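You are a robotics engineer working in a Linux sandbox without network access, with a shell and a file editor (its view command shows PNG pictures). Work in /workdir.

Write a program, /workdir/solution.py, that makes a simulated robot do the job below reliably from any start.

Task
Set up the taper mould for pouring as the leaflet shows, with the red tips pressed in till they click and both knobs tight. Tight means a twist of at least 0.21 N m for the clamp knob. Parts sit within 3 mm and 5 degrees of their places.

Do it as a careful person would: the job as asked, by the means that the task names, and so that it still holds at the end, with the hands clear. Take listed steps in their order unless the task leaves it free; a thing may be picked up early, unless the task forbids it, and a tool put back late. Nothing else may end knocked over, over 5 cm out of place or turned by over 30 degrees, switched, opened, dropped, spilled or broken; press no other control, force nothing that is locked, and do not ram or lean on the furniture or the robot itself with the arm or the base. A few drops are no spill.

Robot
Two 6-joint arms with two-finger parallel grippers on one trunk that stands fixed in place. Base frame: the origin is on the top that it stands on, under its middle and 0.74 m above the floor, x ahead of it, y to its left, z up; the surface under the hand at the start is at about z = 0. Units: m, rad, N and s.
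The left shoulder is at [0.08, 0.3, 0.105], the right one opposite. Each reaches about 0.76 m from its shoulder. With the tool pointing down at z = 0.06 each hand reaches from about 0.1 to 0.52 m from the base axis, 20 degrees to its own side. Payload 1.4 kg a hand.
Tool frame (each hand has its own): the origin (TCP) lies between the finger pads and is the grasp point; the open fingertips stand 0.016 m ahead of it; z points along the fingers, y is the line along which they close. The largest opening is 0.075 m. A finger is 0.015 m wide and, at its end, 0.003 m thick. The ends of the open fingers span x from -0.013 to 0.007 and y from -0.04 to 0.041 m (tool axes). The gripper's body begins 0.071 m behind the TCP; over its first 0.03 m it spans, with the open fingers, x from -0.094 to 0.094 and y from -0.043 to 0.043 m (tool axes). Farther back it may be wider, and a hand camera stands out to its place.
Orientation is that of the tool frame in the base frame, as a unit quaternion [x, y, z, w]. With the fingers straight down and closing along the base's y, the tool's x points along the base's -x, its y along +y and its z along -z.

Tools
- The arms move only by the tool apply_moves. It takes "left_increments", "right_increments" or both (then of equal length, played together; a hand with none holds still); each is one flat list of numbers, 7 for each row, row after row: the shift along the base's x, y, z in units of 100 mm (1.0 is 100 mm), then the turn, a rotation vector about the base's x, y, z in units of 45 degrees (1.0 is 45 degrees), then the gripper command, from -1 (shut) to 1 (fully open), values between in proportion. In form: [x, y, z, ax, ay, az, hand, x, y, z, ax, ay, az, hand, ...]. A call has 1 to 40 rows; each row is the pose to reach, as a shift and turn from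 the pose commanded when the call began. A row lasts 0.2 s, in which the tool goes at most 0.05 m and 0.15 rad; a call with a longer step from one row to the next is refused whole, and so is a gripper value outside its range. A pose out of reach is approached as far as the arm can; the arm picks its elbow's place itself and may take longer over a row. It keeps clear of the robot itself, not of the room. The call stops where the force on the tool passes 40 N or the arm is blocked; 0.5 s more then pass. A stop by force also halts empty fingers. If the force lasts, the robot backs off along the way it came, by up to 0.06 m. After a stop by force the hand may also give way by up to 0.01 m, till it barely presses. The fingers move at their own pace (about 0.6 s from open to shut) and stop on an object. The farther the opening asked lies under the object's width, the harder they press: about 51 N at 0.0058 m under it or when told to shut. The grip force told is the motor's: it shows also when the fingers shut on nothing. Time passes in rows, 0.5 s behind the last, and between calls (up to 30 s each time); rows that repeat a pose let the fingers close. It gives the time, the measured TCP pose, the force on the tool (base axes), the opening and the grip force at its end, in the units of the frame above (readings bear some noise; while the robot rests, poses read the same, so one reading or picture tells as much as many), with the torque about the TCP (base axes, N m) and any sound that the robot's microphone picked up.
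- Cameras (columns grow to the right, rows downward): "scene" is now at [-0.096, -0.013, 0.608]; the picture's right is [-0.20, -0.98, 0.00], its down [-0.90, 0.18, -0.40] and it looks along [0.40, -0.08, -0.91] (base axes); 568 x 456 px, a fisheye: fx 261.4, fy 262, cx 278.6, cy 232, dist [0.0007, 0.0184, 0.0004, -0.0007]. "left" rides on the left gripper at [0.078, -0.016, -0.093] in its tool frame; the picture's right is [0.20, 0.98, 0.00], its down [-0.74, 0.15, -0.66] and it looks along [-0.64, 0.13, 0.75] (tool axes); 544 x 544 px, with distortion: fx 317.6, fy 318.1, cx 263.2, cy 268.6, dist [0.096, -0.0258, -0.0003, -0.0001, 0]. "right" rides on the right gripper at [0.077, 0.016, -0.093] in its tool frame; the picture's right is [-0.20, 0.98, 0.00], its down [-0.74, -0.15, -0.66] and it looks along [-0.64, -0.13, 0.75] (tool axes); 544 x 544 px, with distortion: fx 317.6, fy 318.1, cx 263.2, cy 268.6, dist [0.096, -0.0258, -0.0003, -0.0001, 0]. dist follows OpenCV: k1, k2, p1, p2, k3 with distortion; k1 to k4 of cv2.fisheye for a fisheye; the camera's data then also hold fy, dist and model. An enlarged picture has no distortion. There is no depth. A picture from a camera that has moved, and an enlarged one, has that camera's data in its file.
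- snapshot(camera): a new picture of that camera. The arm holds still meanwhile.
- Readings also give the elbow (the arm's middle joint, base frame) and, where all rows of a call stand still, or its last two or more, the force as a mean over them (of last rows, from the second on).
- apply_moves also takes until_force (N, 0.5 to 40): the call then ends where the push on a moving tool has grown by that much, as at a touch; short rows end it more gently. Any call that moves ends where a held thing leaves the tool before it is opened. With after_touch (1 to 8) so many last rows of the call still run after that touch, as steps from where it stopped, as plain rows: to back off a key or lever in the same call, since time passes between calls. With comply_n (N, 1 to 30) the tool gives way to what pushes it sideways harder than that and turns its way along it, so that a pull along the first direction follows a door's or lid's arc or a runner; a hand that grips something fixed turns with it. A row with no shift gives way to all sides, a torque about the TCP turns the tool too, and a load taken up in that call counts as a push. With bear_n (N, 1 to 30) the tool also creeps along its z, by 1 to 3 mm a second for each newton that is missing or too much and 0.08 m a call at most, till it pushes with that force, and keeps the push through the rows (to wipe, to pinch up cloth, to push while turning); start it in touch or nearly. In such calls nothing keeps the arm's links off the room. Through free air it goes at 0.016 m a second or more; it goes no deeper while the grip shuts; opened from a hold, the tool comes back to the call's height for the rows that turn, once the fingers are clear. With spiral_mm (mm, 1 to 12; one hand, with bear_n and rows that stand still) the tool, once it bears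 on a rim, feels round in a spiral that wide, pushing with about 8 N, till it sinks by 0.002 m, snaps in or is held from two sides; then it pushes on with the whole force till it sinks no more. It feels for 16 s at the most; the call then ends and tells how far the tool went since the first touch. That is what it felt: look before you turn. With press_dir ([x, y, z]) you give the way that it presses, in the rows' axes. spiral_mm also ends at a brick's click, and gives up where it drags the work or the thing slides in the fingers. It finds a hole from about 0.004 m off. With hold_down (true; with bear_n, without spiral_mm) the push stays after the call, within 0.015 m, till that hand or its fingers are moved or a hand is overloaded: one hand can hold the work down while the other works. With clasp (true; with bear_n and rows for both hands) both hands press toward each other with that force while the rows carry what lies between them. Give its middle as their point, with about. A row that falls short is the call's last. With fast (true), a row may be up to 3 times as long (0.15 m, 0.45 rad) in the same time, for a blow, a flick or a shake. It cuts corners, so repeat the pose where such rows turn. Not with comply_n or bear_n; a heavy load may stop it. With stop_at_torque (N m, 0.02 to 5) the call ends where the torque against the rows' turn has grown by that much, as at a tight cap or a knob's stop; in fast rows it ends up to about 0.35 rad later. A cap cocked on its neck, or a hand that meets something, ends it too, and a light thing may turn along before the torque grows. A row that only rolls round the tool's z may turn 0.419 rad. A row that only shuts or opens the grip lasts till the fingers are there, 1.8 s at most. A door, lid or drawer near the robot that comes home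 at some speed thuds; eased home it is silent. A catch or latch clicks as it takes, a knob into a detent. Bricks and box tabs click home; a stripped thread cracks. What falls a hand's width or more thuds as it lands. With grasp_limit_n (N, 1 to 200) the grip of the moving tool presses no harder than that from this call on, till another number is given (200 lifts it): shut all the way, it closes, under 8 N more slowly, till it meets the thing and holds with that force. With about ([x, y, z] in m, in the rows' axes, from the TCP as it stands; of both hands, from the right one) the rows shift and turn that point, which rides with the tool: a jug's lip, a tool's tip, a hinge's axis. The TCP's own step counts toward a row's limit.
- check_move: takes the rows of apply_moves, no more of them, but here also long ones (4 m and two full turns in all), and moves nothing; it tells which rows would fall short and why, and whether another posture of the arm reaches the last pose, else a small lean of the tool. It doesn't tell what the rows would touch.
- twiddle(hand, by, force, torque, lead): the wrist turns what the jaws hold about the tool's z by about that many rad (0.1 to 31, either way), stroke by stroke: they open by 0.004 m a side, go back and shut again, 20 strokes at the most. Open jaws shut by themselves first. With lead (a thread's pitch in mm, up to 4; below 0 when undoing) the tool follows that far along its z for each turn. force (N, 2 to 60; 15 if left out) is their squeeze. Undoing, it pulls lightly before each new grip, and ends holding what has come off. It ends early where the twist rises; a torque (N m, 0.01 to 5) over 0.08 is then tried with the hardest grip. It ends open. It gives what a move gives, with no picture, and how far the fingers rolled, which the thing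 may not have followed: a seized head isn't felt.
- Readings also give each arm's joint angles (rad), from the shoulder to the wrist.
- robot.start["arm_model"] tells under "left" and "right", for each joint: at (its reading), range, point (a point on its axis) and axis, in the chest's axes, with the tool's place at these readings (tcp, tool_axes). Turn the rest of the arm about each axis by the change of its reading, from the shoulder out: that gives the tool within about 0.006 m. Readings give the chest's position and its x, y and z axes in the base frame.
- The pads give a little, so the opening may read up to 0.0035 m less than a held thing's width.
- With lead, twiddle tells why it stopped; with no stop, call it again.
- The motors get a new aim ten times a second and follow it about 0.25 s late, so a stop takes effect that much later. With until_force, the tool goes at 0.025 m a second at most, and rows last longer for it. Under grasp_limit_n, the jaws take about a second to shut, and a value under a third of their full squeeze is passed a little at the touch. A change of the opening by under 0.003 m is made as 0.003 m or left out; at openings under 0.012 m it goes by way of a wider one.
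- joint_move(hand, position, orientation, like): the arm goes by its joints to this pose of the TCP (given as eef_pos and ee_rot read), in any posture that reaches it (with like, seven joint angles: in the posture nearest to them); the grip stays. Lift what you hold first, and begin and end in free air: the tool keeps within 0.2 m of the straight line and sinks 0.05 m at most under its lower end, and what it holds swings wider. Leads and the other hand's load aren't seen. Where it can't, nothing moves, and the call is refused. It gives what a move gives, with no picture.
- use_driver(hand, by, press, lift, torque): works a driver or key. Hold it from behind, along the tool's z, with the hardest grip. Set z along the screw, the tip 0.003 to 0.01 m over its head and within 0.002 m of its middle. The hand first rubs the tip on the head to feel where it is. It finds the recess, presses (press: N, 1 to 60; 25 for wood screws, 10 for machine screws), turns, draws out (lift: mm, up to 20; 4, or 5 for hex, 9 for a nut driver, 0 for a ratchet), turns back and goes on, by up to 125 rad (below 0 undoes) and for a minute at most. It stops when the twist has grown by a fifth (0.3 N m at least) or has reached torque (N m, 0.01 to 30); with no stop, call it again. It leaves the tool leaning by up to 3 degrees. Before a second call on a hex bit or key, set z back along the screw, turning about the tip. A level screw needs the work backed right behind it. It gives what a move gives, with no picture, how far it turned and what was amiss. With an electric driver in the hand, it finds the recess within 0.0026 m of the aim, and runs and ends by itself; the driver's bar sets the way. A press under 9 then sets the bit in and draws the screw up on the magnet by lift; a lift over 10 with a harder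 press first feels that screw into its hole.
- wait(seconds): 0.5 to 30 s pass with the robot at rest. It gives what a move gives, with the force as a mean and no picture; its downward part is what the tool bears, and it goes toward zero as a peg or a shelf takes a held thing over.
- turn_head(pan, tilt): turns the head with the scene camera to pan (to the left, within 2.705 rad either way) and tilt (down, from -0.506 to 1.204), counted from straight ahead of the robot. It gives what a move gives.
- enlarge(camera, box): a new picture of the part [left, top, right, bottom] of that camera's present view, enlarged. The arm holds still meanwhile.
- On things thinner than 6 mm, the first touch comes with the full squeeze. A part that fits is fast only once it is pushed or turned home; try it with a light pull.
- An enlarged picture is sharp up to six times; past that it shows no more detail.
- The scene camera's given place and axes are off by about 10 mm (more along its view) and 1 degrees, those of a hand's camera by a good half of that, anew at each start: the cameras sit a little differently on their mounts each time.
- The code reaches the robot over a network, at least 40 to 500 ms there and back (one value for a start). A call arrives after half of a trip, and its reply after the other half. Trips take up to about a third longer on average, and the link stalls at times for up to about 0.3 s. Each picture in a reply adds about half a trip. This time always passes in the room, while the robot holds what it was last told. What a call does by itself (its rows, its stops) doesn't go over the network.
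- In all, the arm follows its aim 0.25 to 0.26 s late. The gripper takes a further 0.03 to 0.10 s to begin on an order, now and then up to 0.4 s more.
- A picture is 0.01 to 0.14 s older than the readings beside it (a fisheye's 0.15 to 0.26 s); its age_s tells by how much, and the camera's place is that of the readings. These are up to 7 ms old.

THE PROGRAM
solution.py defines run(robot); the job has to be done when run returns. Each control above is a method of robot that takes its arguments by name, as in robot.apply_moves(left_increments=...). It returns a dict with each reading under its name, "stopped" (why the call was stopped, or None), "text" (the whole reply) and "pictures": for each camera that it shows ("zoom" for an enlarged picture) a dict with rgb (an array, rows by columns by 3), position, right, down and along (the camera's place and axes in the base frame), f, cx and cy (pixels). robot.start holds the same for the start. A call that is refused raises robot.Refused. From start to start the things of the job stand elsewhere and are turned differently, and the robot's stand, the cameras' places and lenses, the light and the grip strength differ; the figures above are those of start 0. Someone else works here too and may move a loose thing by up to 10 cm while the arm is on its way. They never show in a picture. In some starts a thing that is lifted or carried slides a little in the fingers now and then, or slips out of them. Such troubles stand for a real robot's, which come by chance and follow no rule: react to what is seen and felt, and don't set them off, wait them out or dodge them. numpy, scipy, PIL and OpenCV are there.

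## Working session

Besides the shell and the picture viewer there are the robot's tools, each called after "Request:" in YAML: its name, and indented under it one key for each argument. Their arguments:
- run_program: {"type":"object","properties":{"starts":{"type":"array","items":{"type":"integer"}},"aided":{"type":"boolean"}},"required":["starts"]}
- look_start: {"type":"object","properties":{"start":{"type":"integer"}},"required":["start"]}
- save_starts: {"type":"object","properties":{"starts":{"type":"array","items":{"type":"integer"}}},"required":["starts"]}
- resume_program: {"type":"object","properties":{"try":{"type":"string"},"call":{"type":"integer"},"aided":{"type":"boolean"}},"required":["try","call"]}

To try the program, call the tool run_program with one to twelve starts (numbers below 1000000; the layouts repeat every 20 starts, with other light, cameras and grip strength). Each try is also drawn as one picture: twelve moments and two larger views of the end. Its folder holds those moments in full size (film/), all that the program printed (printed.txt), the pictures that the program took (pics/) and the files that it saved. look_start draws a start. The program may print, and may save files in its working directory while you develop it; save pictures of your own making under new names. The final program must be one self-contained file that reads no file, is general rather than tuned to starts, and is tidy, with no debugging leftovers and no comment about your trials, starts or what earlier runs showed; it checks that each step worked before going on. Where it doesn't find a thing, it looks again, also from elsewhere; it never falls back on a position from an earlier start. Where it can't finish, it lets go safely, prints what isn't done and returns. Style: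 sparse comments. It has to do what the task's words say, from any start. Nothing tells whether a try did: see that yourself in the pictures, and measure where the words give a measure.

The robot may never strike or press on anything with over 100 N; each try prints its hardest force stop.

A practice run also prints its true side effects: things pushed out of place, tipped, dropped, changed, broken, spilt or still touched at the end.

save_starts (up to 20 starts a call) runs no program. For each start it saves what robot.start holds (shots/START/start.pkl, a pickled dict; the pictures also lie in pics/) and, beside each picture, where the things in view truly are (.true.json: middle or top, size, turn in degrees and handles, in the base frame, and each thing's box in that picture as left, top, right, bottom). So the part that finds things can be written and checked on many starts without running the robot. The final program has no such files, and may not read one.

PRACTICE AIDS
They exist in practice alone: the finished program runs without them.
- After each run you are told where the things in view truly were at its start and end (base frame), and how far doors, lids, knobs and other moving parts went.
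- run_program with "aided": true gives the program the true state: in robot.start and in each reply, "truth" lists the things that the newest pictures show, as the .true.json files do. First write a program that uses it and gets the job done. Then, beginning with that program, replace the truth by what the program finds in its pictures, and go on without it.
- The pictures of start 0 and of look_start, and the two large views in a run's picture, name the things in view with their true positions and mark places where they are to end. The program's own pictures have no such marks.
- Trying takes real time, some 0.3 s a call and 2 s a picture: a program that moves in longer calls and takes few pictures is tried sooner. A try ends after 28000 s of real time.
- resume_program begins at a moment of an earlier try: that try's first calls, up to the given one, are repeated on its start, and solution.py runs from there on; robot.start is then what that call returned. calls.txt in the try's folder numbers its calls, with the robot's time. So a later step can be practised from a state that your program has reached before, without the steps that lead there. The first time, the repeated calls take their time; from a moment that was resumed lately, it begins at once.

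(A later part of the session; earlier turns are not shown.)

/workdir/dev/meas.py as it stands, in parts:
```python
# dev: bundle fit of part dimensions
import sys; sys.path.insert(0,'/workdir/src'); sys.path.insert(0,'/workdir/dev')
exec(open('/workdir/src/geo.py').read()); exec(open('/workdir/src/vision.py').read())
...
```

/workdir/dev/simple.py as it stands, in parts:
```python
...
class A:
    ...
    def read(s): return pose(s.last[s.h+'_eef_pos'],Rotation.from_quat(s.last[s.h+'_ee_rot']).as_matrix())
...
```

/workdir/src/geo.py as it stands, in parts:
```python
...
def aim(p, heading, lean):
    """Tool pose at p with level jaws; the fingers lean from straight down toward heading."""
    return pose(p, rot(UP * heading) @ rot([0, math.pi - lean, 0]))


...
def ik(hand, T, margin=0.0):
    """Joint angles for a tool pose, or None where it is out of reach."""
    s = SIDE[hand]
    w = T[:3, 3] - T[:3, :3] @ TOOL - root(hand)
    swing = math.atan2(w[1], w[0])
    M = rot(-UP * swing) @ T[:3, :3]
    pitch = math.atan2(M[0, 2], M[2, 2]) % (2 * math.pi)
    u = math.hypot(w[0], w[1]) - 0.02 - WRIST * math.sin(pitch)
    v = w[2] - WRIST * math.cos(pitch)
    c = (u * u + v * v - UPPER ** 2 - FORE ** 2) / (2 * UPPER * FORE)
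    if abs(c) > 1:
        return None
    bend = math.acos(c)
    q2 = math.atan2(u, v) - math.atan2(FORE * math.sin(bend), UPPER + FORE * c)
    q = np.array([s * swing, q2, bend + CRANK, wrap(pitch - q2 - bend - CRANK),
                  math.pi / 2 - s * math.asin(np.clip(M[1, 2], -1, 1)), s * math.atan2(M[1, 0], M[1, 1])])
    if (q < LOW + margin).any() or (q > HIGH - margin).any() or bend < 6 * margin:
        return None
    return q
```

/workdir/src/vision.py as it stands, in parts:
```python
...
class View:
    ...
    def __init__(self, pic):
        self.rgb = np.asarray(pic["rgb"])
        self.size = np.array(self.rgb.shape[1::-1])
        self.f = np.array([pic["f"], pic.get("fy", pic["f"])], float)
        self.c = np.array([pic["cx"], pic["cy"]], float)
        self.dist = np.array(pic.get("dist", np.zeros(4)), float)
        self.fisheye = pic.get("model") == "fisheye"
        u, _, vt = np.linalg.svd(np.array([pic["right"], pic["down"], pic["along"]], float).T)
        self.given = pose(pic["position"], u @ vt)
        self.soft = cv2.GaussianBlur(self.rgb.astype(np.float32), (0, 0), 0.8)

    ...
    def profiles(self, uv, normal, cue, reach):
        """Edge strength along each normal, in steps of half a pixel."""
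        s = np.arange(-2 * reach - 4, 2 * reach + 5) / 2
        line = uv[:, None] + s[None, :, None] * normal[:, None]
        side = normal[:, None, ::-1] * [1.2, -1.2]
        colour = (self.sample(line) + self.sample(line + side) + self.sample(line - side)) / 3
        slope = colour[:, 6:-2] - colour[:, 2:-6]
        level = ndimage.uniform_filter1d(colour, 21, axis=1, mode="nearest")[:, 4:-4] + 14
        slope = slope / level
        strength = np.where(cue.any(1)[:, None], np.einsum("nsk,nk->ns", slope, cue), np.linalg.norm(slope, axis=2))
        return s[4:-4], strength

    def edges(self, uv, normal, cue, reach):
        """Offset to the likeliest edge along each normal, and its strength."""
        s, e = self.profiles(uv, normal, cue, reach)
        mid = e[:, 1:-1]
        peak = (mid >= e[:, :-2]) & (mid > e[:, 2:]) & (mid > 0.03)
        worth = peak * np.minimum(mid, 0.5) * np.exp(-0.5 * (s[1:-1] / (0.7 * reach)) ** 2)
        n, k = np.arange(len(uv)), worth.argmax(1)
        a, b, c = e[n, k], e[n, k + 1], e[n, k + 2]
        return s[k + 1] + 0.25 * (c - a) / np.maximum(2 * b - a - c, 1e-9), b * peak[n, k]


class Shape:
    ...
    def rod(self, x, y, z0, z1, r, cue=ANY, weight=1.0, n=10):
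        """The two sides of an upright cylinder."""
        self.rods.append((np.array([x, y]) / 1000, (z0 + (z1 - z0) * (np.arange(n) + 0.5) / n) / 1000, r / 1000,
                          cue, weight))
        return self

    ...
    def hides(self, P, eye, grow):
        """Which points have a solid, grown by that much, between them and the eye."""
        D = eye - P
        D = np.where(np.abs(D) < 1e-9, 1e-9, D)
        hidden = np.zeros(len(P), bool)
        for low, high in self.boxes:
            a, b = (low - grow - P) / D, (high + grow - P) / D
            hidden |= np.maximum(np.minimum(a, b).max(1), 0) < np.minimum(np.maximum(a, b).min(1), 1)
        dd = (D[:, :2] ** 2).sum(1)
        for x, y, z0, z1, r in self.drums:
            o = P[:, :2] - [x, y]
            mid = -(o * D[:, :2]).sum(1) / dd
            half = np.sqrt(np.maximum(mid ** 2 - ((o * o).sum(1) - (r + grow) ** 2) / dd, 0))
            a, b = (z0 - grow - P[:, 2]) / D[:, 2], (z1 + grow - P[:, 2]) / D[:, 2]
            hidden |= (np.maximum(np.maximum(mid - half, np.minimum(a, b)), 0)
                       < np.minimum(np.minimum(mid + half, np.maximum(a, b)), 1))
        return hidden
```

View /workdir/pics/m1.png

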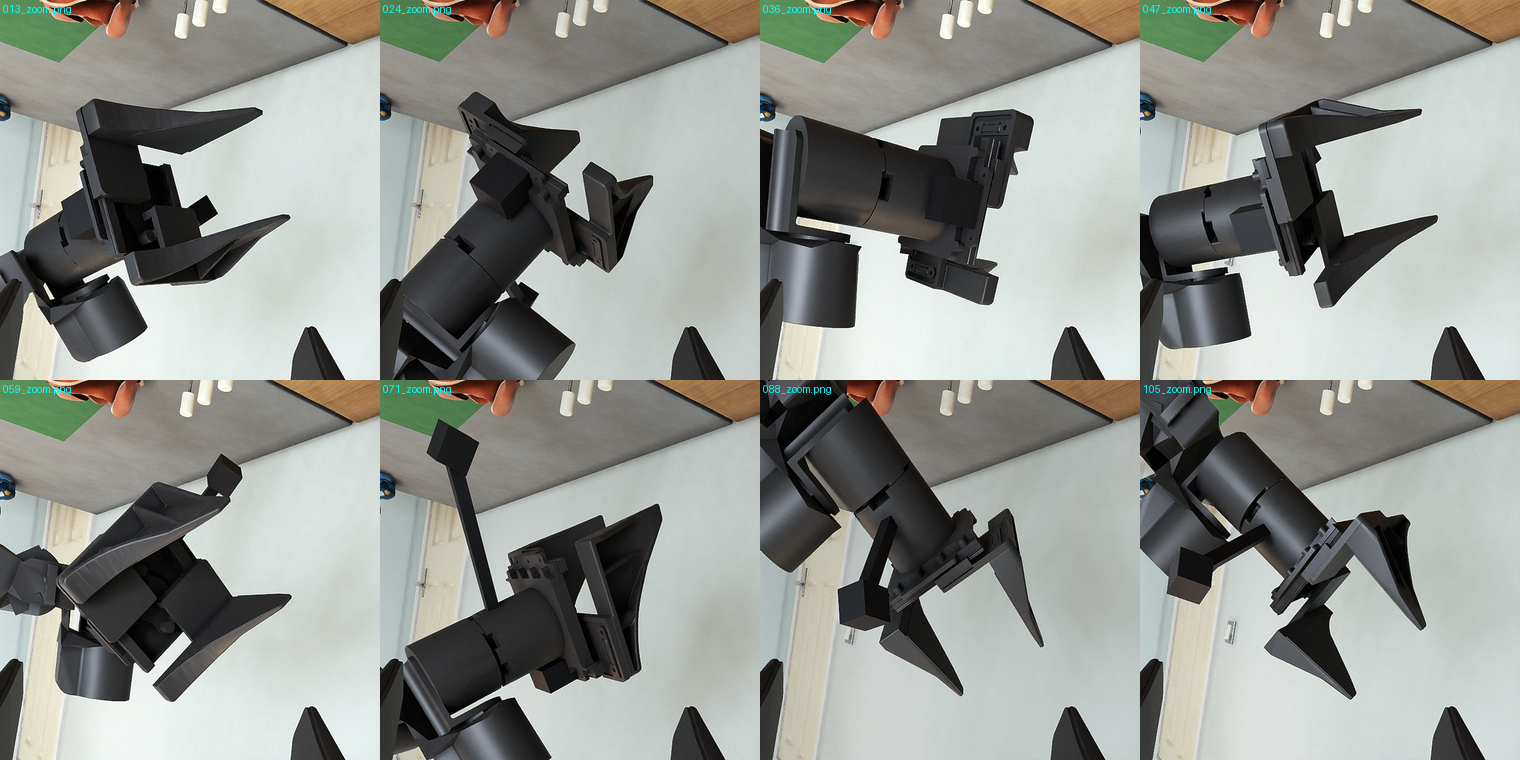

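```bash
cd /workdir && mkdir -p old && cp src/geo.py src/vision.py old/ && sed -i "s#/workdir/src#/workdir/old#g" dev/meas.py dev/simple.py && rm -rf src/* && 
cat > src/1_geo.py <<'EOF'
"""Sets up the taper mould: tips, brace, tubes, trough, knobs, bridge and pins, in the leaflet's order.

Edge models of the parts are fitted to the pictures. One Kalman filter holds the poses of the parts
together with the errors of the arms and cameras, so every look also calibrates the robot.
"""
import itertools
import math

import cv2
import numpy as np
from scipy import linalg, ndimage
from scipy.spatial.transform import Rotation

# ---------------------------------------------------------------- geometry

MM, DEG = 0.001, math.pi / 180
UP = np.array([0.0, 0.0, 1.0])


def length(v):
    return np.linalg.norm(v, axis=-1)


def unit(v):
    return np.asarray(v, float) / np.maximum(length(v), 1e-12)[..., None]


def wrap(a, period=2 * math.pi):
    return (a + period / 2) % period - period / 2


def ramp(x, low, high):
    return np.clip((x - low) / (high - low), 0, 1)


def rot(v):
    return cv2.Rodrigues(np.asarray(v, float))[0]


def rotvec(R):
    return Rotation.from_matrix(R).as_rotvec()


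def spin(axis, a):
    """Turns by the angles a about a coordinate axis."""
    R, i, j = np.zeros(np.shape(a) + (3, 3)), (axis + 1) % 3, (axis + 2) % 3
    R[..., axis, axis] = 1
    R[..., i, i] = R[..., j, j] = np.cos(a)
    R[..., j, i] = np.sin(a)
    R[..., i, j] = -R[..., j, i]
    return R


def pose(p=(0, 0, 0), R=np.eye(3)):
    T = np.zeros(np.shape(p)[:-1] + (4, 4))
    T[..., :3, :3], T[..., :3, 3], T[..., 3, 3] = R, p, 1
    return T


def flat(x, y, z=0.0, yaw=0.0):
    return pose((x, y, z), spin(2, yaw))


def inv(T):
    return pose(-T[:3, :3].T @ T[:3, 3], T[:3, :3].T)


def at(T, p):
    return np.asarray(p, float) @ T[:3, :3].T + T[:3, 3]


def step(x):
    return pose(x[:3], rot(x[3:6]))


def adjoint(T):
    R = T[:3, :3]
    return np.block([[R, np.cross(T[:3, 3], R.T).T], [0 * R, R]])


def shifted(T, d):
    return pose(T[:3, 3] + d, T[:3, :3])


def turned(T, v, about):
    R = rot(v)
    return pose(about + R @ (T[:3, 3] - about), R @ T[:3, :3])


def apart(A, B):
    """Distance and angle between two poses."""
    return length(A[:3, 3] - B[:3, 3]), length(rotvec(A[:3, :3] @ B[:3, :3].T))


def yaw_of(T):
    return math.atan2(T[1, 0], T[0, 0])


def tilt_of(T):
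    return math.acos(np.clip(T[2, 2], -1, 1))


def aim(p, heading, lean):
    """Tool pose at p with level jaws; the fingers lean from straight down toward heading."""
    return pose(p, spin(2, heading) @ spin(1, math.pi - lean))


# ---------------------------------------------------------------- kinematics

SIDE = {"left": -1.0, "right": 1.0}
UPPER, FORE, CRANK, WRIST = 0.264, 0.25225, 0.2402, 0.074
TOOL = np.array([0.044, 0.0, 0.1663])
LOW = np.array([-2.583, -1.535, 0.035, -1.535, 0.035, -2.059])
HIGH = np.array([3.019, 2.059, 3.054, 1.535, 3.106, 2.059])
PARK = np.array([0.0, -0.7, 1.6, 0.3, 1.57, 0.0])
WIDEST = 0.075


def root(hand):
    return np.array([0.06, -0.3 * SIDE[hand], 0.105])


def chain(hand, q):
    """Tool pose, a point on each joint's axis and that axis, for one or many postures."""
    s, q = SIDE[hand], np.moveaxis(q, -1, 0)
    swing, pitch = spin(2, s * q[0]), q[1] + q[2] + q[3]
    out, across, up = swing[..., 0], swing[..., 1], swing[..., 2]
    points = [root(hand) + 0 * out, root(hand) + 0.02 * out]
    for link, a in ((UPPER, q[1]), (FORE, q[1] + q[2] - CRANK), (WRIST, pitch)):
        points.append(points[-1] + link * (np.sin(a)[..., None] * out + np.cos(a)[..., None] * up))
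    wrist = swing @ spin(1, pitch)
    R = wrist @ spin(0, s * (q[4] - math.pi / 2)) @ spin(2, s * q[5])
    axes = [s * up, across, across, across, s * wrist[..., 0], s * R[..., 2]]
    return pose(points[4] + R @ TOOL, R), np.stack(points + points[-1:], -2), np.stack(axes, -2)


def fk(hand, q):
    return chain(hand, q)[0]


def ik(hand, T, margin=0.0):
    """Joint angles for a tool pose, or None where it is out of reach."""
    s = SIDE[hand]
    w = T[:3, 3] - T[:3, :3] @ TOOL - root(hand)
    swing = math.atan2(w[1], w[0])
    M = spin(2, -swing) @ T[:3, :3]
    pitch = math.atan2(M[0, 2], M[2, 2]) % (2 * math.pi)
    u = math.hypot(w[0], w[1]) - 0.02 - WRIST * math.sin(pitch)
    v = w[2] - WRIST * math.cos(pitch)
    c = (u * u + v * v - UPPER ** 2 - FORE ** 2) / (2 * UPPER * FORE)
    if abs(c) > 1 or abs(M[1, 2]) > 1:
        return None
    bend = math.acos(c)
    rise = math.atan2(u, v) - math.atan2(FORE * math.sin(bend), UPPER + FORE * c)
    q = np.array([s * swing, rise, bend + CRANK, wrap(pitch - rise - bend - CRANK),
                  math.pi / 2 - s * math.asin(M[1, 2]), s * math.atan2(M[1, 0], M[1, 1])])
    return q if (q > LOW + margin).all() and (q < HIGH - margin).all() and bend > 5 * margin else None


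def torques(hand, q, force, point):
    """What a force at a point of the tool does to each joint."""
    T, points, axes = chain(hand, q)
    return np.cross(axes, at(T, point) - points) @ force


def own_weight(hand, q):
    T, points, axes = chain(hand, q)
    centres = np.array([points[1:3].mean(0), points[2:4].mean(0), points[4], at(T, (-0.04, 0, -0.09))])
    borne = np.array([[14, 10, 8, 7]] * 2 + [[0, 10, 8, 7], [0, 0, 8, 7]] + [[0, 0, 0, 7]] * 2)
    return -(np.cross(axes[:, None], centres - points[:, None])[..., 2] * borne).sum(1)


def hand_balls():
    """Balls that fill the hand: x, y, z, radius, margin wanted (mm), and the side of a finger's ball."""
    balls = [(x, y, -70, 24, 5, 0) for x in (-78, -44, -12) for y in (-22, 22)]
    balls += [(-44, 0, z, 32, 6, 0) for z in (-110, -145, -175)] + [(x, 0, -109, 9, 5, 0) for x in (5, 30, 55)]
    for z in (14.5, 10, 4, -3, -11, -20, -30, -42, -58):
        r = np.interp(z, (-58, -40, -20, 0, 16), (11, 12.5, 9, 4, 1.5))
        back, front = np.interp(z, (-46, -32, -17, 0, 14), (-88, -60, -33, -21, -10)), min((16 - z) / 5, 12)
        balls += [(x, side * r, z, r, 0.5 + 0.06 * (16 - z), side)
                  for x in np.linspace(back + r, front - r, 3 if z > -25 else 4) for side in (-1, 1)]
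    return np.array(balls) * [MM, MM, MM, MM, MM, 1]


HAND = hand_balls()
LINKS = np.array([(0.15, 45), (0.35, 38), (0.55, 38), (0.75, 48), (1.0, 62), (1.25, 60), (1.5, 48), (1.75, 42),
                  (2.0, 44), (2.5, 40)])
RADII = np.r_[HAND[:, 3], 19 * MM, 36 * MM, LINKS[:, 1] * MM]
MARGINS = np.r_[HAND[:, 4], 5 * MM, 6 * MM, np.full(len(LINKS), 10 * MM)]


def arm_balls(hand, q, gap):
    """Centres of the balls of hand, camera, wrist motor and links."""
    T, points, axes = chain(hand, q)
    local = np.vstack([HAND[:, :3] + HAND[:, 5:] * [0, gap / 2, 0], (0.085, 0.016 * SIDE[hand], -0.103)])
    motor = points[..., 4:5, :] + 0.062 * SIDE[hand] * axes[..., 4:5, :]
    k, share = LINKS[:, 0].astype(int) + 1, LINKS[:, :1] % 1
    links = points[..., k, :] * (1 - share) + points[..., k + 1, :] * share
    return np.concatenate([local @ np.swapaxes(T[..., :3, :3], -1, -2) + T[..., None, :3, 3], motor, links], -2)
EOF
cat > src/2_parts.py <<'EOF'


# ---------------------------------------------------------------- the parts

# What marks the inner side of an edge, as weights on the relative change of red, green and blue.
CUES = np.array([(0, 0, 0), (0.58, 0.58, 0.58), (-0.58, -0.58, -0.58), (1, -0.8, -0.2), (-1, 0.2, 0.8),
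                 (0.4, 0.6, -1)], np.float32)
ANY, LIGHT, DARK, RED, BLUE, GOLD = range(6)
FAR, NEAR = 1, -1
EDGE = np.dtype([("point", float, 3), ("along", float, 3), ("inward", float, 3), ("cue", int), ("weight", float),
                 ("side", int)])


def edge_points(points, along, inward, cue, weight, side=0):
    edges = np.zeros(len(points), EDGE)
    for name, value in zip(EDGE.names, (points * MM, along, inward, cue, weight, side)):
        edges[name] = value
    return edges


class Shape:
    """Edges and solids in a part's own frame, given in millimetres; z is up from its foot."""

    def __init__(self):
        self.edges, self.rods, self.solids = np.zeros(0, EDGE), [], []

    def add(self, *columns):
        self.edges = np.concatenate([self.edges, edge_points(*columns)])
        return self

    def line(self, a, b, inward, cue, weight=1.0, side=0):
        a, b = np.array(a, float), np.array(b, float)
        n = round(1.8 * math.sqrt(length(b - a)))
        return self.add(a + (b - a) * ((np.arange(n) + 0.5) / n)[:, None], unit(b - a), inward, cue, weight, side)

    def frame(self, x, y, z, cue, weight=1.0, side=0):
        for s in (-1, 1):
            self.line((-x, s * y, z), (x, s * y, z), (0, -s, 0), cue, weight, side)
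            self.line((s * x, -y, z), (s * x, y, z), (-s, 0, 0), cue, weight, side)
        return self

    def ring(self, x, z, r, cue, weight=1.0, side=0, lobes=0.0):
        n = 56 if lobes else 8 + round(1.6 * r)
        a = (np.arange(n) + 0.5) * 2 * math.pi / n
        out = np.stack([np.cos(a), np.sin(a), 0 * a], 1)
        P = (r + lobes * np.cos(8 * a))[:, None] * out + [x, 0, z]
        return self.add(P, unit(np.roll(P, -1, 0) - np.roll(P, 1, 0)), -out, cue, weight, side)

    def rod(self, x, z0, z1, r, cue, weight=1.0):
        """The two sides of an upright cylinder."""
        self.rods.append((x, np.linspace(z0, z1, 4 + round((z1 - z0) / 6))[1:-1], r, cue, weight))
        return self

    def box(self, x0, x1, y0, y1, z0, z1):
        low, high = np.array([x0, y0, z0]) * MM, np.array([x1, y1, z1]) * MM
        self.solids.append(((low + high) / 2, (high - low) / 2, False))
        return self

    def drum(self, x, z0, z1, r, y=0.0):
        self.solids.append((np.array([x, y, (z0 + z1) / 2]) * MM, np.array([r, r, (z1 - z0) / 2]) * MM, True))
        return self

    def outline(self, eye):
        """The edges that face the eye."""
        facing = ((eye - self.edges["point"]) * self.edges["inward"]).sum(1)
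        found = [self.edges[self.edges["side"] * facing >= 0]]
        for (x, zs, r, cue, weight), s in itertools.product(self.rods, (-1, 1)):
            d = eye[:2] / MM - [x, 0]
            a = math.atan2(d[1], d[0]) + s * math.acos(r / max(length(d), r))
            out = np.array([math.cos(a), math.sin(a), 0])
            found.append(edge_points(r * out + [x, 0, 0] + zs[:, None] * UP, UP, -out, cue, weight))
        return np.concatenate(found)

    def hides(self, P, eye, grow):
        """Which points have a solid, grown by that much, between them and the eye."""
        D = np.where(np.abs(eye - P) < 1e-9, 1e-9, eye - P)
        hidden = np.zeros(len(P), bool)
        for centre, half, drum in self.solids:
            a, b = (centre - half - grow - P) / D, (centre + half + grow - P) / D
            enter, leave = np.maximum(np.minimum(a, b).max(1), 0), np.minimum(np.maximum(a, b).min(1), 1)
            if drum:
                o, d = (P - centre)[:, :2], D[:, :2]
                nearest = np.clip(-(o * d).sum(1) / (d * d).sum(1), enter, leave)
                leave = np.where(length(o + nearest[:, None] * d) < half[0] + grow, leave, -1)
            hidden |= enter < leave
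        return hidden

    def distance(self, P):
        nearest = np.ones(len(P))
        for centre, half, drum in self.solids:
            d = np.abs(P - centre) - half
            if drum:
                d = np.stack([length((P - centre)[:, :2]) - half[0], d[:, 2]], 1)
            nearest = np.minimum(nearest, length(np.maximum(d, 0)) + np.minimum(d.max(1), 0))
        return nearest

    def bounds(self):
        return (np.min([centre - half for centre, half, _ in self.solids], 0),
                np.max([centre + half for centre, half, _ in self.solids], 0))

    def skin(self):
        """A few points on the solids' surfaces."""
        points = []
        for centre, half, drum in self.solids:
            steps = [np.linspace(-h, h, 2 + int(h / 0.012)) * (0.8 if drum and k < 2 else 1) for k, h in enumerate(half)]
            points += [centre + p for p in itertools.product(*steps)]
        return np.array(points)


ROW, POSTS = (-80, -40, 0, 40, 80), (-148, 148)


def base_shape():
    s = Shape().box(-170, 170, -40, 40, 0, 12).frame(170, 40, 11.6, BLUE, 1, FAR).frame(170, 40, 0.4, BLUE, 0.6, NEAR)
    for x in POSTS:
        s.drum(x, 12, 66, 7).drum(x, 66, 132.5, 4).ring(x, 66, 7, LIGHT).rod(x, 14, 66, 7, ANY, 0.3)
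        s.rod(x, 70, 122, 4, ANY, 0.3).rod(x, 123, 132, 4, LIGHT).ring(x, 132.5, 3, LIGHT, 1, FAR)
    for x in ROW:
        s.ring(x, 12, 16, DARK)
    return s


def tip_shape():
    s = Shape().drum(0, 0, 24, 15.4).rod(0, 1, 23, 15.5, RED).ring(0, 24, 13.15, DARK, 0.5)
    return s.ring(0, 23.7, 15.3, RED, 1, FAR).ring(0, 0.5, 15.3, RED, 0.7, NEAR)


def brace_shape():
    s = Shape().box(-165, 165, -21.7, 21.7, 0, 9).frame(165, 21.7, 8.8, ANY, 1, FAR)
    s.frame(165, 21.7, 8.8, LIGHT, 0.4, NEAR).frame(165, 21.7, 0.2, ANY, 0.4, NEAR)
    for x in POSTS:
        s.ring(x, 9, 4.6, DARK)
    for x in ROW:
        s.ring(x, 9, 12.5, DARK, 0.7)
    return s


def tube_shape():
    s = Shape().drum(0, 0, 99.2, 12).ring(0, 99.15, 12, LIGHT).ring(0, 100, 9.55, DARK)
    return s.rod(0, 2, 96, 12, ANY, 0.3).ring(0, 0.8, 11.9, ANY, 0.3, NEAR)


def trough_shape():
    s = Shape().box(-165, 165, -26, 26, 6, 10).box(-96, 96, -16, 16, 0, 6)
    for k in (-1, 1):
        s.box(-108, 108, k * 24.5 - 1.5, k * 24.5 + 1.5, 10, 28).box(k * 106.5 - 1.5, k * 106.5 + 1.5, -26, 26, 10, 27)
        s.line((k * 165, -26, 10), (k * 165, 26, 10), (-k, 0, 0), LIGHT).ring(k * 148, 10, 4.3, DARK)
        s.line((-108, k * 26, 27.8), (108, k * 26, 27.8), (0, -k, 0), LIGHT)
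        s.line((-105, k * 23, 28), (105, k * 23, 28), (0, k, 0), LIGHT, 0.3)
        for y in (-26, 26):
            s.line((k * 110, y, 9.8), (k * 165, y, 9.8), (0, -y / 26, 0), LIGHT)
            s.line((k * 108, y, 11), (k * 108, y, 27), (-k, 0, 0), ANY, 0.4)
    for x in ROW:
        s.ring(x, 10, 9, DARK)
    return s


def knob_shape():
    s = Shape().drum(0, 12, 25, 15.2).drum(0, 0, 12, 9).rod(0, 13, 24, 16.2, DARK, 0.4)
    return s.ring(0, 24.8, 15.3, DARK, 1, FAR, 0.85).ring(0, 12, 15.6, DARK, 0.6, NEAR, 0.85)


def bridge_shape():
    s = Shape().box(-114, 114, -8, 8, 0, 12).frame(114, 8, 12, GOLD, 1, FAR).frame(114, 8, 12, LIGHT, 1, NEAR)
    for x in ROW:
        s.ring(x, 12, 4.05, ANY, 0.7)
    return s


def pin_shape():
    s = Shape().drum(0, 134.6, 154, 7).drum(0, 0, 134.6, 1.4).rod(0, 135, 153, 7, LIGHT).rod(0, 0, 130, 1.4, ANY, 0.3)
    return s.ring(0, 153.7, 6.8, LIGHT, 1, FAR).ring(0, 134.8, 6.9, LIGHT, 1, NEAR)


def robot_shape():
    s = Shape().drum(0, 0, 90, 55).drum(-15, 90, 330, 42).drum(-60, 330, 700, 75)
    for y in (-300, 300):
        s.box(22, 98, y - 102, y + 102, 0, 6).drum(60, 0, 140, 46, y)
    return s


class Kind:
    """A sort of part. Lengths come in mm.

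    period: the turn after which it looks the same; stand: the height of its foot where it waits;
    holds: (x, z) of the places to grip it; draw: the lift that frees it; seats: (x, z) of its foot on the
    base; ledges: the heights over its seat at which it can catch on the way down.
    """

    def __init__(self, name, shape, period=0.0, stand=0, width=0, weight=0.0, holds=(), draw=0, seats=(), ledges=()):
        self.name, self.shape, self.period, self.weight = name, shape, period, weight
        self.stand, self.width, self.draw, self.ledges = stand * MM, width * MM, draw * MM, [h * MM for h in ledges]
        self.holds, self.seats = ([np.array([x, 0, z]) * MM for x, z in pairs] for pairs in (holds, seats))
        self.long = period == math.pi
        self.low, self.high = shape.bounds()
        self.skin = shape.skin()


BASE = Kind("base", base_shape(), math.pi)
RACK = Kind("tube rack", Shape().box(-122, 122, -24, 24, 0, 10), math.pi)
BLOCK = Kind("pin block", Shape().box(-116, 116, -26, 26, 0, 52), math.pi)
TIP = Kind("tip", tip_shape(), 0, 0, 31, 0.15, [(0, 21)], 15, [(x, 6) for x in ROW], [6])
BRACE = Kind("brace", brace_shape(), math.pi, 12, 44, 0.7, [(x, 5) for x in (0, -30, 30)], 15, [(0, 66)], [67])
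TUBE = Kind("tube", tube_shape(), 0, 10, 24, 0.5, [(0, 86), (0, 76)], 45, [(x, 20) for x in ROW], [55, 10])
TROUGH = Kind("trough", trough_shape(), math.pi, 0, 52, 2.5, [(x, 21) for x in (0, -30, 30)], 15, [(0, 114)], [13, 6])
KNOB = Kind("knob", knob_shape(), math.pi / 4, 0, 31, 0.2, [(0, 21)], 15, [(x, 124) for x in POSTS], [9])
BRIDGE = Kind("bridge", bridge_shape(), math.pi, 0, 16, 0.4, [(x, 13) for x in (0, -40, 40, -75, 75)], 15, [(0, 133)], [9])
PIN = Kind("pin", pin_shape(), 0, 8, 14, 0.1, [(0, 147)], 52, [(x, 10) for x in ROW], [135])
EOF
cat > src/3_vision.py <<'EOF'


# ---------------------------------------------------------------- fitting edge models to pictures

class View:
    """An enlarged picture and the camera that took it."""

    def __init__(self, picture, camera):
        self.rgb, self.camera = np.asarray(picture["rgb"]), camera
        self.f, self.c = picture["f"] * (1 + camera.lens), np.array([picture["cx"], picture["cy"]])
        self.size = np.array(self.rgb.shape[1::-1])
        self.soft = cv2.GaussianBlur(self.rgb.astype(np.float32), (0, 0), 0.8)
        small = cv2.pyrDown(self.soft)
        level = cv2.GaussianBlur(small, (0, 0), 2) + 14
        self.slopes = [cv2.Sobel(small, -1, 1 - k, k) / 4 / level for k in (0, 1)]

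    def pixel(self, P):
        return self.c + self.f * P[..., :2] / np.maximum(P[..., 2:], 0.005)

    def inside(self, uv, border=3):
        return ((uv > border) & (uv < self.size - 1 - border)).all(-1)

    def sample(self, uv, image=None):
        uv = uv.astype(np.float32)
        return cv2.remap(self.soft if image is None else image, uv[..., 0], uv[..., 1], cv2.INTER_LINEAR,
                         borderMode=cv2.BORDER_REPLICATE)

    def project(self, M, x, edges):
        """Pixels and inward normals of edges, how they shift with x (pose and lens), and pixels per metre."""
        M = M @ step(x)
        P = at(M, edges["point"])
        depth = np.maximum(P[:, 2:], 0.005)
        p, scale = P[:, :2] / depth, self.f * (1 + x[6]) / depth
        along, inward = ((d[:, :2] - p * d[:, 2:]) for d in (edges[k] @ M[:3, :3].T for k in ("along", "inward")))
        normal = unit(along[:, ::-1] * [1, -1])
        normal *= np.where((normal * inward).sum(1) < 0, -1, 1)[:, None]
        g = (np.c_[normal, -(normal * p).sum(1)] * scale) @ M[:3, :3]
        J = np.c_[g, np.cross(edges["point"], g), self.f * (normal * p).sum(1)]
        return self.c + scale * depth * p, normal, J, scale[:, 0]

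    def nearest_edges(self, uv, normal, cue, reach):
        """Offset to the likeliest edge along each normal, and its strength."""
        s = np.arange(-2 * reach - 4, 2 * reach + 5) / 2
        line, side = uv[:, None] + s[None, :, None] * normal[:, None], normal[:, None, ::-1] * [1.2, -1.2]
        colour = (self.sample(line) + self.sample(line + side) + self.sample(line - side)) / 3
        level = ndimage.uniform_filter1d(colour, 21, axis=1, mode="nearest")[:, 4:-4] + 14
        slope, s = (colour[:, 6:-2] - colour[:, 2:-6]) / level, s[5:-5]
        e = np.where(cue[:, None] == ANY, length(slope), np.einsum("nsk,nk->ns", slope, CUES[cue]))
        mid = e[:, 1:-1]
        peak = (mid >= e[:, :-2]) & (mid > e[:, 2:]) & (mid > 0.03)
        n, k = np.arange(len(uv)), (peak * np.minimum(mid, 0.5) * np.exp(-(s / reach) ** 2)).argmax(1)
        a, b, c = e[n, k], e[n, k + 1], e[n, k + 2]
        return s[k] + 0.25 * np.clip((c - a) / np.maximum(2 * b - a - c, 1e-9), -1, 1), b * peak[n, k]

    def responses(self, keys, blur):
        """For each cue and direction, the strongest such edge near each pixel of the halved picture."""
        maps, size = [], 2 * round(blur / 2) + 1
        for cue, k in zip(*np.divmod(keys, 12)):
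            slope = self.slopes[0] * math.cos(k * math.pi / 6) + self.slopes[1] * math.sin(k * math.pi / 6)
            e = np.clip(length(slope) * 0.7 if cue == ANY else slope @ CUES[cue], 0.04, 0.3) - 0.04
            maps.append(np.pad(cv2.blur(cv2.dilate(e, np.ones((size, size))), (size, size)), 1))
        return np.array(maps) / 0.26

    def guesses(self, M, C, edges, rng):
        """A few likely values of x, from a cloud of tries that narrows round by round."""
        edges = edges[rng.permutation(len(edges))[:110]]
        _, normal, J, _ = self.project(M, np.zeros(7), edges)
        L = np.linalg.cholesky(C)
        spread = np.percentile(length(J @ L), 80)
        if spread < 2:
            return [np.zeros(7)]
        turn = np.rint(np.arctan2(normal[:, 1], normal[:, 0]) * 6 / math.pi).astype(int) % 12
        keys, which = np.unique(edges["cue"] * 12 + turn, return_inverse=True)
        Z, blur = 1.3 * rng.normal(size=(2000, 7)), spread / 2
        shape = np.linalg.inv(np.linalg.cholesky((J @ L).T @ (J @ L) / len(J) + blur ** 2 * np.eye(7)))
        while True:
            X = Z @ L.T
            R = M[:3, :3] @ Rotation.from_rotvec(X[:, 3:6]).as_matrix()
            uv = self.pixel(edges["point"] @ R.transpose(0, 2, 1) + at(M, X[:, :3])[:, None])
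            maps = self.responses(keys, max(blur, 2))
            u, v = (np.clip(uv[..., k] / 2 + 1.5, 0, maps.shape[2 - k] - 1).astype(int) for k in (0, 1))
            score = maps[which, v, u] @ edges["weight"] / edges["weight"].sum() - 0.003 * (Z * Z).sum(1)
            Z = Z[np.argsort(-score)[:80]]
            if blur < 2.5:
                break
            Z = np.vstack([Z, np.repeat(Z, 12, 0) + 0.7 * blur * rng.normal(size=(960, 7)) @ shape])
            blur /= 2
        found = [np.zeros(7)]
        for x in Z @ L.T:
            if len(found) < 4 and all(np.abs(J @ (x - other)).max() > 4 for other in found):
                found.append(x)
        return found

    def track(self, M, x, C, edges, reaches):
        """Refines x. Also gives the share of the edges found, and the fit as rows A with A x = z."""
        prior = linalg.block_diag(np.linalg.inv(C), 1.0)
        for reach in reaches:
            uv, normal, J, scale = self.project(M, x, edges)
            blur = np.hypot(0.45, 0.13 * MM * scale)
            reach = round(reach * max(1, np.median(blur)))
            d, strength = self.nearest_edges(uv, normal, edges["cue"], reach)
            trust = edges["weight"] * np.minimum(strength / 0.2, 1) * self.inside(uv)
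            J = np.c_[J, 0.7 * blur]
            d, y = d + J[:, :7] @ x, np.r_[x, 0]
            for _ in range(3):
                w = trust / (1 + ((d - J @ y) / (0.4 * reach)) ** 2) ** 2
                w = w / blur ** 2 / (1 + w.sum() / 40)
                y = np.linalg.solve(prior + J.T @ (J * w[:, None]), J.T @ (w * d))
            x = y[:7]
        hits = (np.abs(d - J @ y) < 1.8 * blur) & (strength > 0.06) & self.inside(uv)
        info, pull = J.T @ (J * w[:, None]), J.T @ (w * d)
        share = info[:7, 7] / (info[7, 7] + 1)
        values, vectors = np.linalg.eigh(info[:7, :7] - np.outer(share, info[7, :7]))
        roots = np.sqrt(np.maximum(values, 1e-6))
        return (x, np.average(hits, weights=edges["weight"]), roots[:, None] * vectors.T,
                vectors.T @ (pull[:7] - share * pull[7]) / roots)


# ---------------------------------------------------------------- what is known, and how well

def spread(shift, turn, lift=None, tilt=None):
    """Standard deviations of a pose, from mm and degrees; lift and tilt default to shift and turn."""
    lift, tilt = shift if lift is None else lift, turn if tilt is None else tilt
    return np.array([shift * MM, shift * MM, lift * MM, tilt * DEG, tilt * DEG, turn * DEG])


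class Belief:
    """One Gaussian over the errors of all arms, cameras and parts."""

    def __init__(self):
        self.P, self.owners = np.zeros((0, 0)), []

    def add(self, owner, sd):
        n = len(self.P)
        self.P = linalg.block_diag(self.P, np.diag(np.square(sd)))
        self.owners.append(owner)
        return np.arange(n, len(self.P))

    def fade(self, slots, keep, C):
        self.P[slots] *= keep
        self.P[:, slots] *= keep
        self.P[np.ix_(slots, slots)] += C

    def surprise(self, H, miss, R):
        return miss @ np.linalg.solve(H @ self.P @ H.T + R, miss)

    def update(self, H, miss, R):
        gain = np.linalg.solve(H @ self.P @ H.T + R, H @ self.P).T
        P = self.P - gain @ (H @ self.P)
        self.P = (P + P.T) / 2
        for owner in self.owners:
            owner.nudge(gain[owner.slots] @ miss)


class Frame:
    """Something rigid whose pose T in its parent's frame is uncertain."""

    def __init__(self, belief, T, sd, parent=None):
        self.belief, self.T, self.parent = belief, T, parent
        self.slots = belief.add(self, sd)

    def world(self):
        return self.parent.world() @ self.T if self.parent else self.T

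    def motion(self):
        """How the errors move it, as a twist in the base frame."""
        J = self.parent.motion() if self.parent else np.zeros((6, len(self.belief.P)))
        J[:, self.slots[:6]] += adjoint(self.world())
        return J

    def against(self, other):
        """How the errors move it against another frame, in its own axes."""
        return adjoint(inv(self.world())) @ (self.motion() - (other.motion() if other else 0))

    def nudge(self, dx):
        self.T = self.T @ step(dx)

    def loosen(self, sd, axes=None):
        """Adds doubt, along its own axes or those of a pose in its own frame."""
        A = np.diag(sd) if axes is None else adjoint(axes) * sd
        self.belief.fade(self.slots[:6], 1, A @ A.T)

    def attach(self, parent):
        T, F = self.world(), np.eye(len(self.belief.P))
        F[self.slots] = self.against(parent)
        self.belief.P = F @ self.belief.P @ F.T
        self.parent, self.T = parent, inv(parent.world()) @ T if parent else T

    def constrain(self, residual, sd):
        """Takes in that residual(T) is about zero."""
        H = np.zeros((len(sd), len(self.belief.P)))
        H[:, self.slots] = np.transpose([residual(self.T @ step(1e-6 * e)) - residual(self.T) for e in np.eye(6)]) / 1e-6
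        self.belief.update(H, -residual(self.T), np.diag(np.square(sd)))


class Body(Frame):
    def __init__(self, belief, kind):
        super().__init__(belief, pose(), np.zeros(6))
        self.kind, self.known, self.seat = kind, False, None

    def put(self, T, sd, parent=None):
        self.T, self.parent, self.known = T, parent, True
        self.belief.fade(self.slots, 0, np.diag(np.square(sd)))

    def middle(self):
        return at(self.world(), (self.kind.low + self.kind.high) / 2)

    def corners(self):
        return at(self.world(), list(itertools.product(*zip(self.kind.low, self.kind.high))))


def camera_pose(picture):
    u, _, vt = np.linalg.svd(np.array([picture[k] for k in ("right", "down", "along")], float).T)
    return pose(picture["position"], u @ vt)


class Camera(Frame):
    def __init__(self, belief, name, picture, arm=None):
        T = inv(arm.sent) @ camera_pose(picture) if arm else camera_pose(picture)
        super().__init__(belief, T, np.r_[spread(5, 0.6, 9) if arm else spread(9, 1, 15), 0.004], arm)
        self.name, self.lens, self.size = name, 0.0, np.array(np.shape(picture["rgb"])[1::-1])
        self.f, self.c, self.k = picture["f"], np.array([picture["cx"], picture["cy"]]), picture["dist"][:2]
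        self.fisheye = picture.get("model") == "fisheye"

    def nudge(self, dx):
        super().nudge(dx)
        self.lens += dx[6]

    def pixel(self, points, T=None):
        """Where points lie in the plain, distorted picture."""
        P = at(inv(self.world() if T is None else T), points)
        a = np.minimum(np.arctan2(length(P[..., :2]), P[..., 2]), 1.3 if self.fisheye else 0.95)
        r = a if self.fisheye else np.tan(a)
        return self.c + self.f * unit(P[..., :2]) * (r * (1 + self.k[0] * r ** 2 + self.k[1] * r ** 4))[..., None]

    def box(self, points, border):
        """The square of the plain picture that takes in the points."""
        uv = np.clip(self.pixel(points), 0, self.size)
        side = np.clip(np.ptp(uv, axis=0).max() + 2 * border, self.size[0] / (6 if self.fisheye else 3), self.size.min())
        corner = np.clip((uv.min(0) + uv.max(0) - side) / 2, 0, self.size - side)
        return [int(v) for v in (*corner, *(corner + side))]
EOF
cat > dev/build.py <<'EOF'
"""build.py [dev]: concatenate src into solution.py; without dev, lines marked '# dev' are dropped"""
import sys,glob
def text(dev):
    t=''.join(open(f).read() for f in sorted(glob.glob('/workdir/src/[0-9]_*.py')))
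    if not dev: return ''.join(l for l in t.splitlines(True) if not l.rstrip().endswith('# dev'))
    return t+open('/workdir/dev/hooks.py').read()
if __name__=='__main__':
    dev=len(sys.argv)>1
    t=text(dev)+''.join('\n'+a for a in sys.argv[2:])+('\n' if dev else '')
    compile(t,'solution.py','exec'); open('/workdir/solution.py','w').write(t); print(len(t.splitlines()),'lines')
EOF
```

```text
(no output)
```

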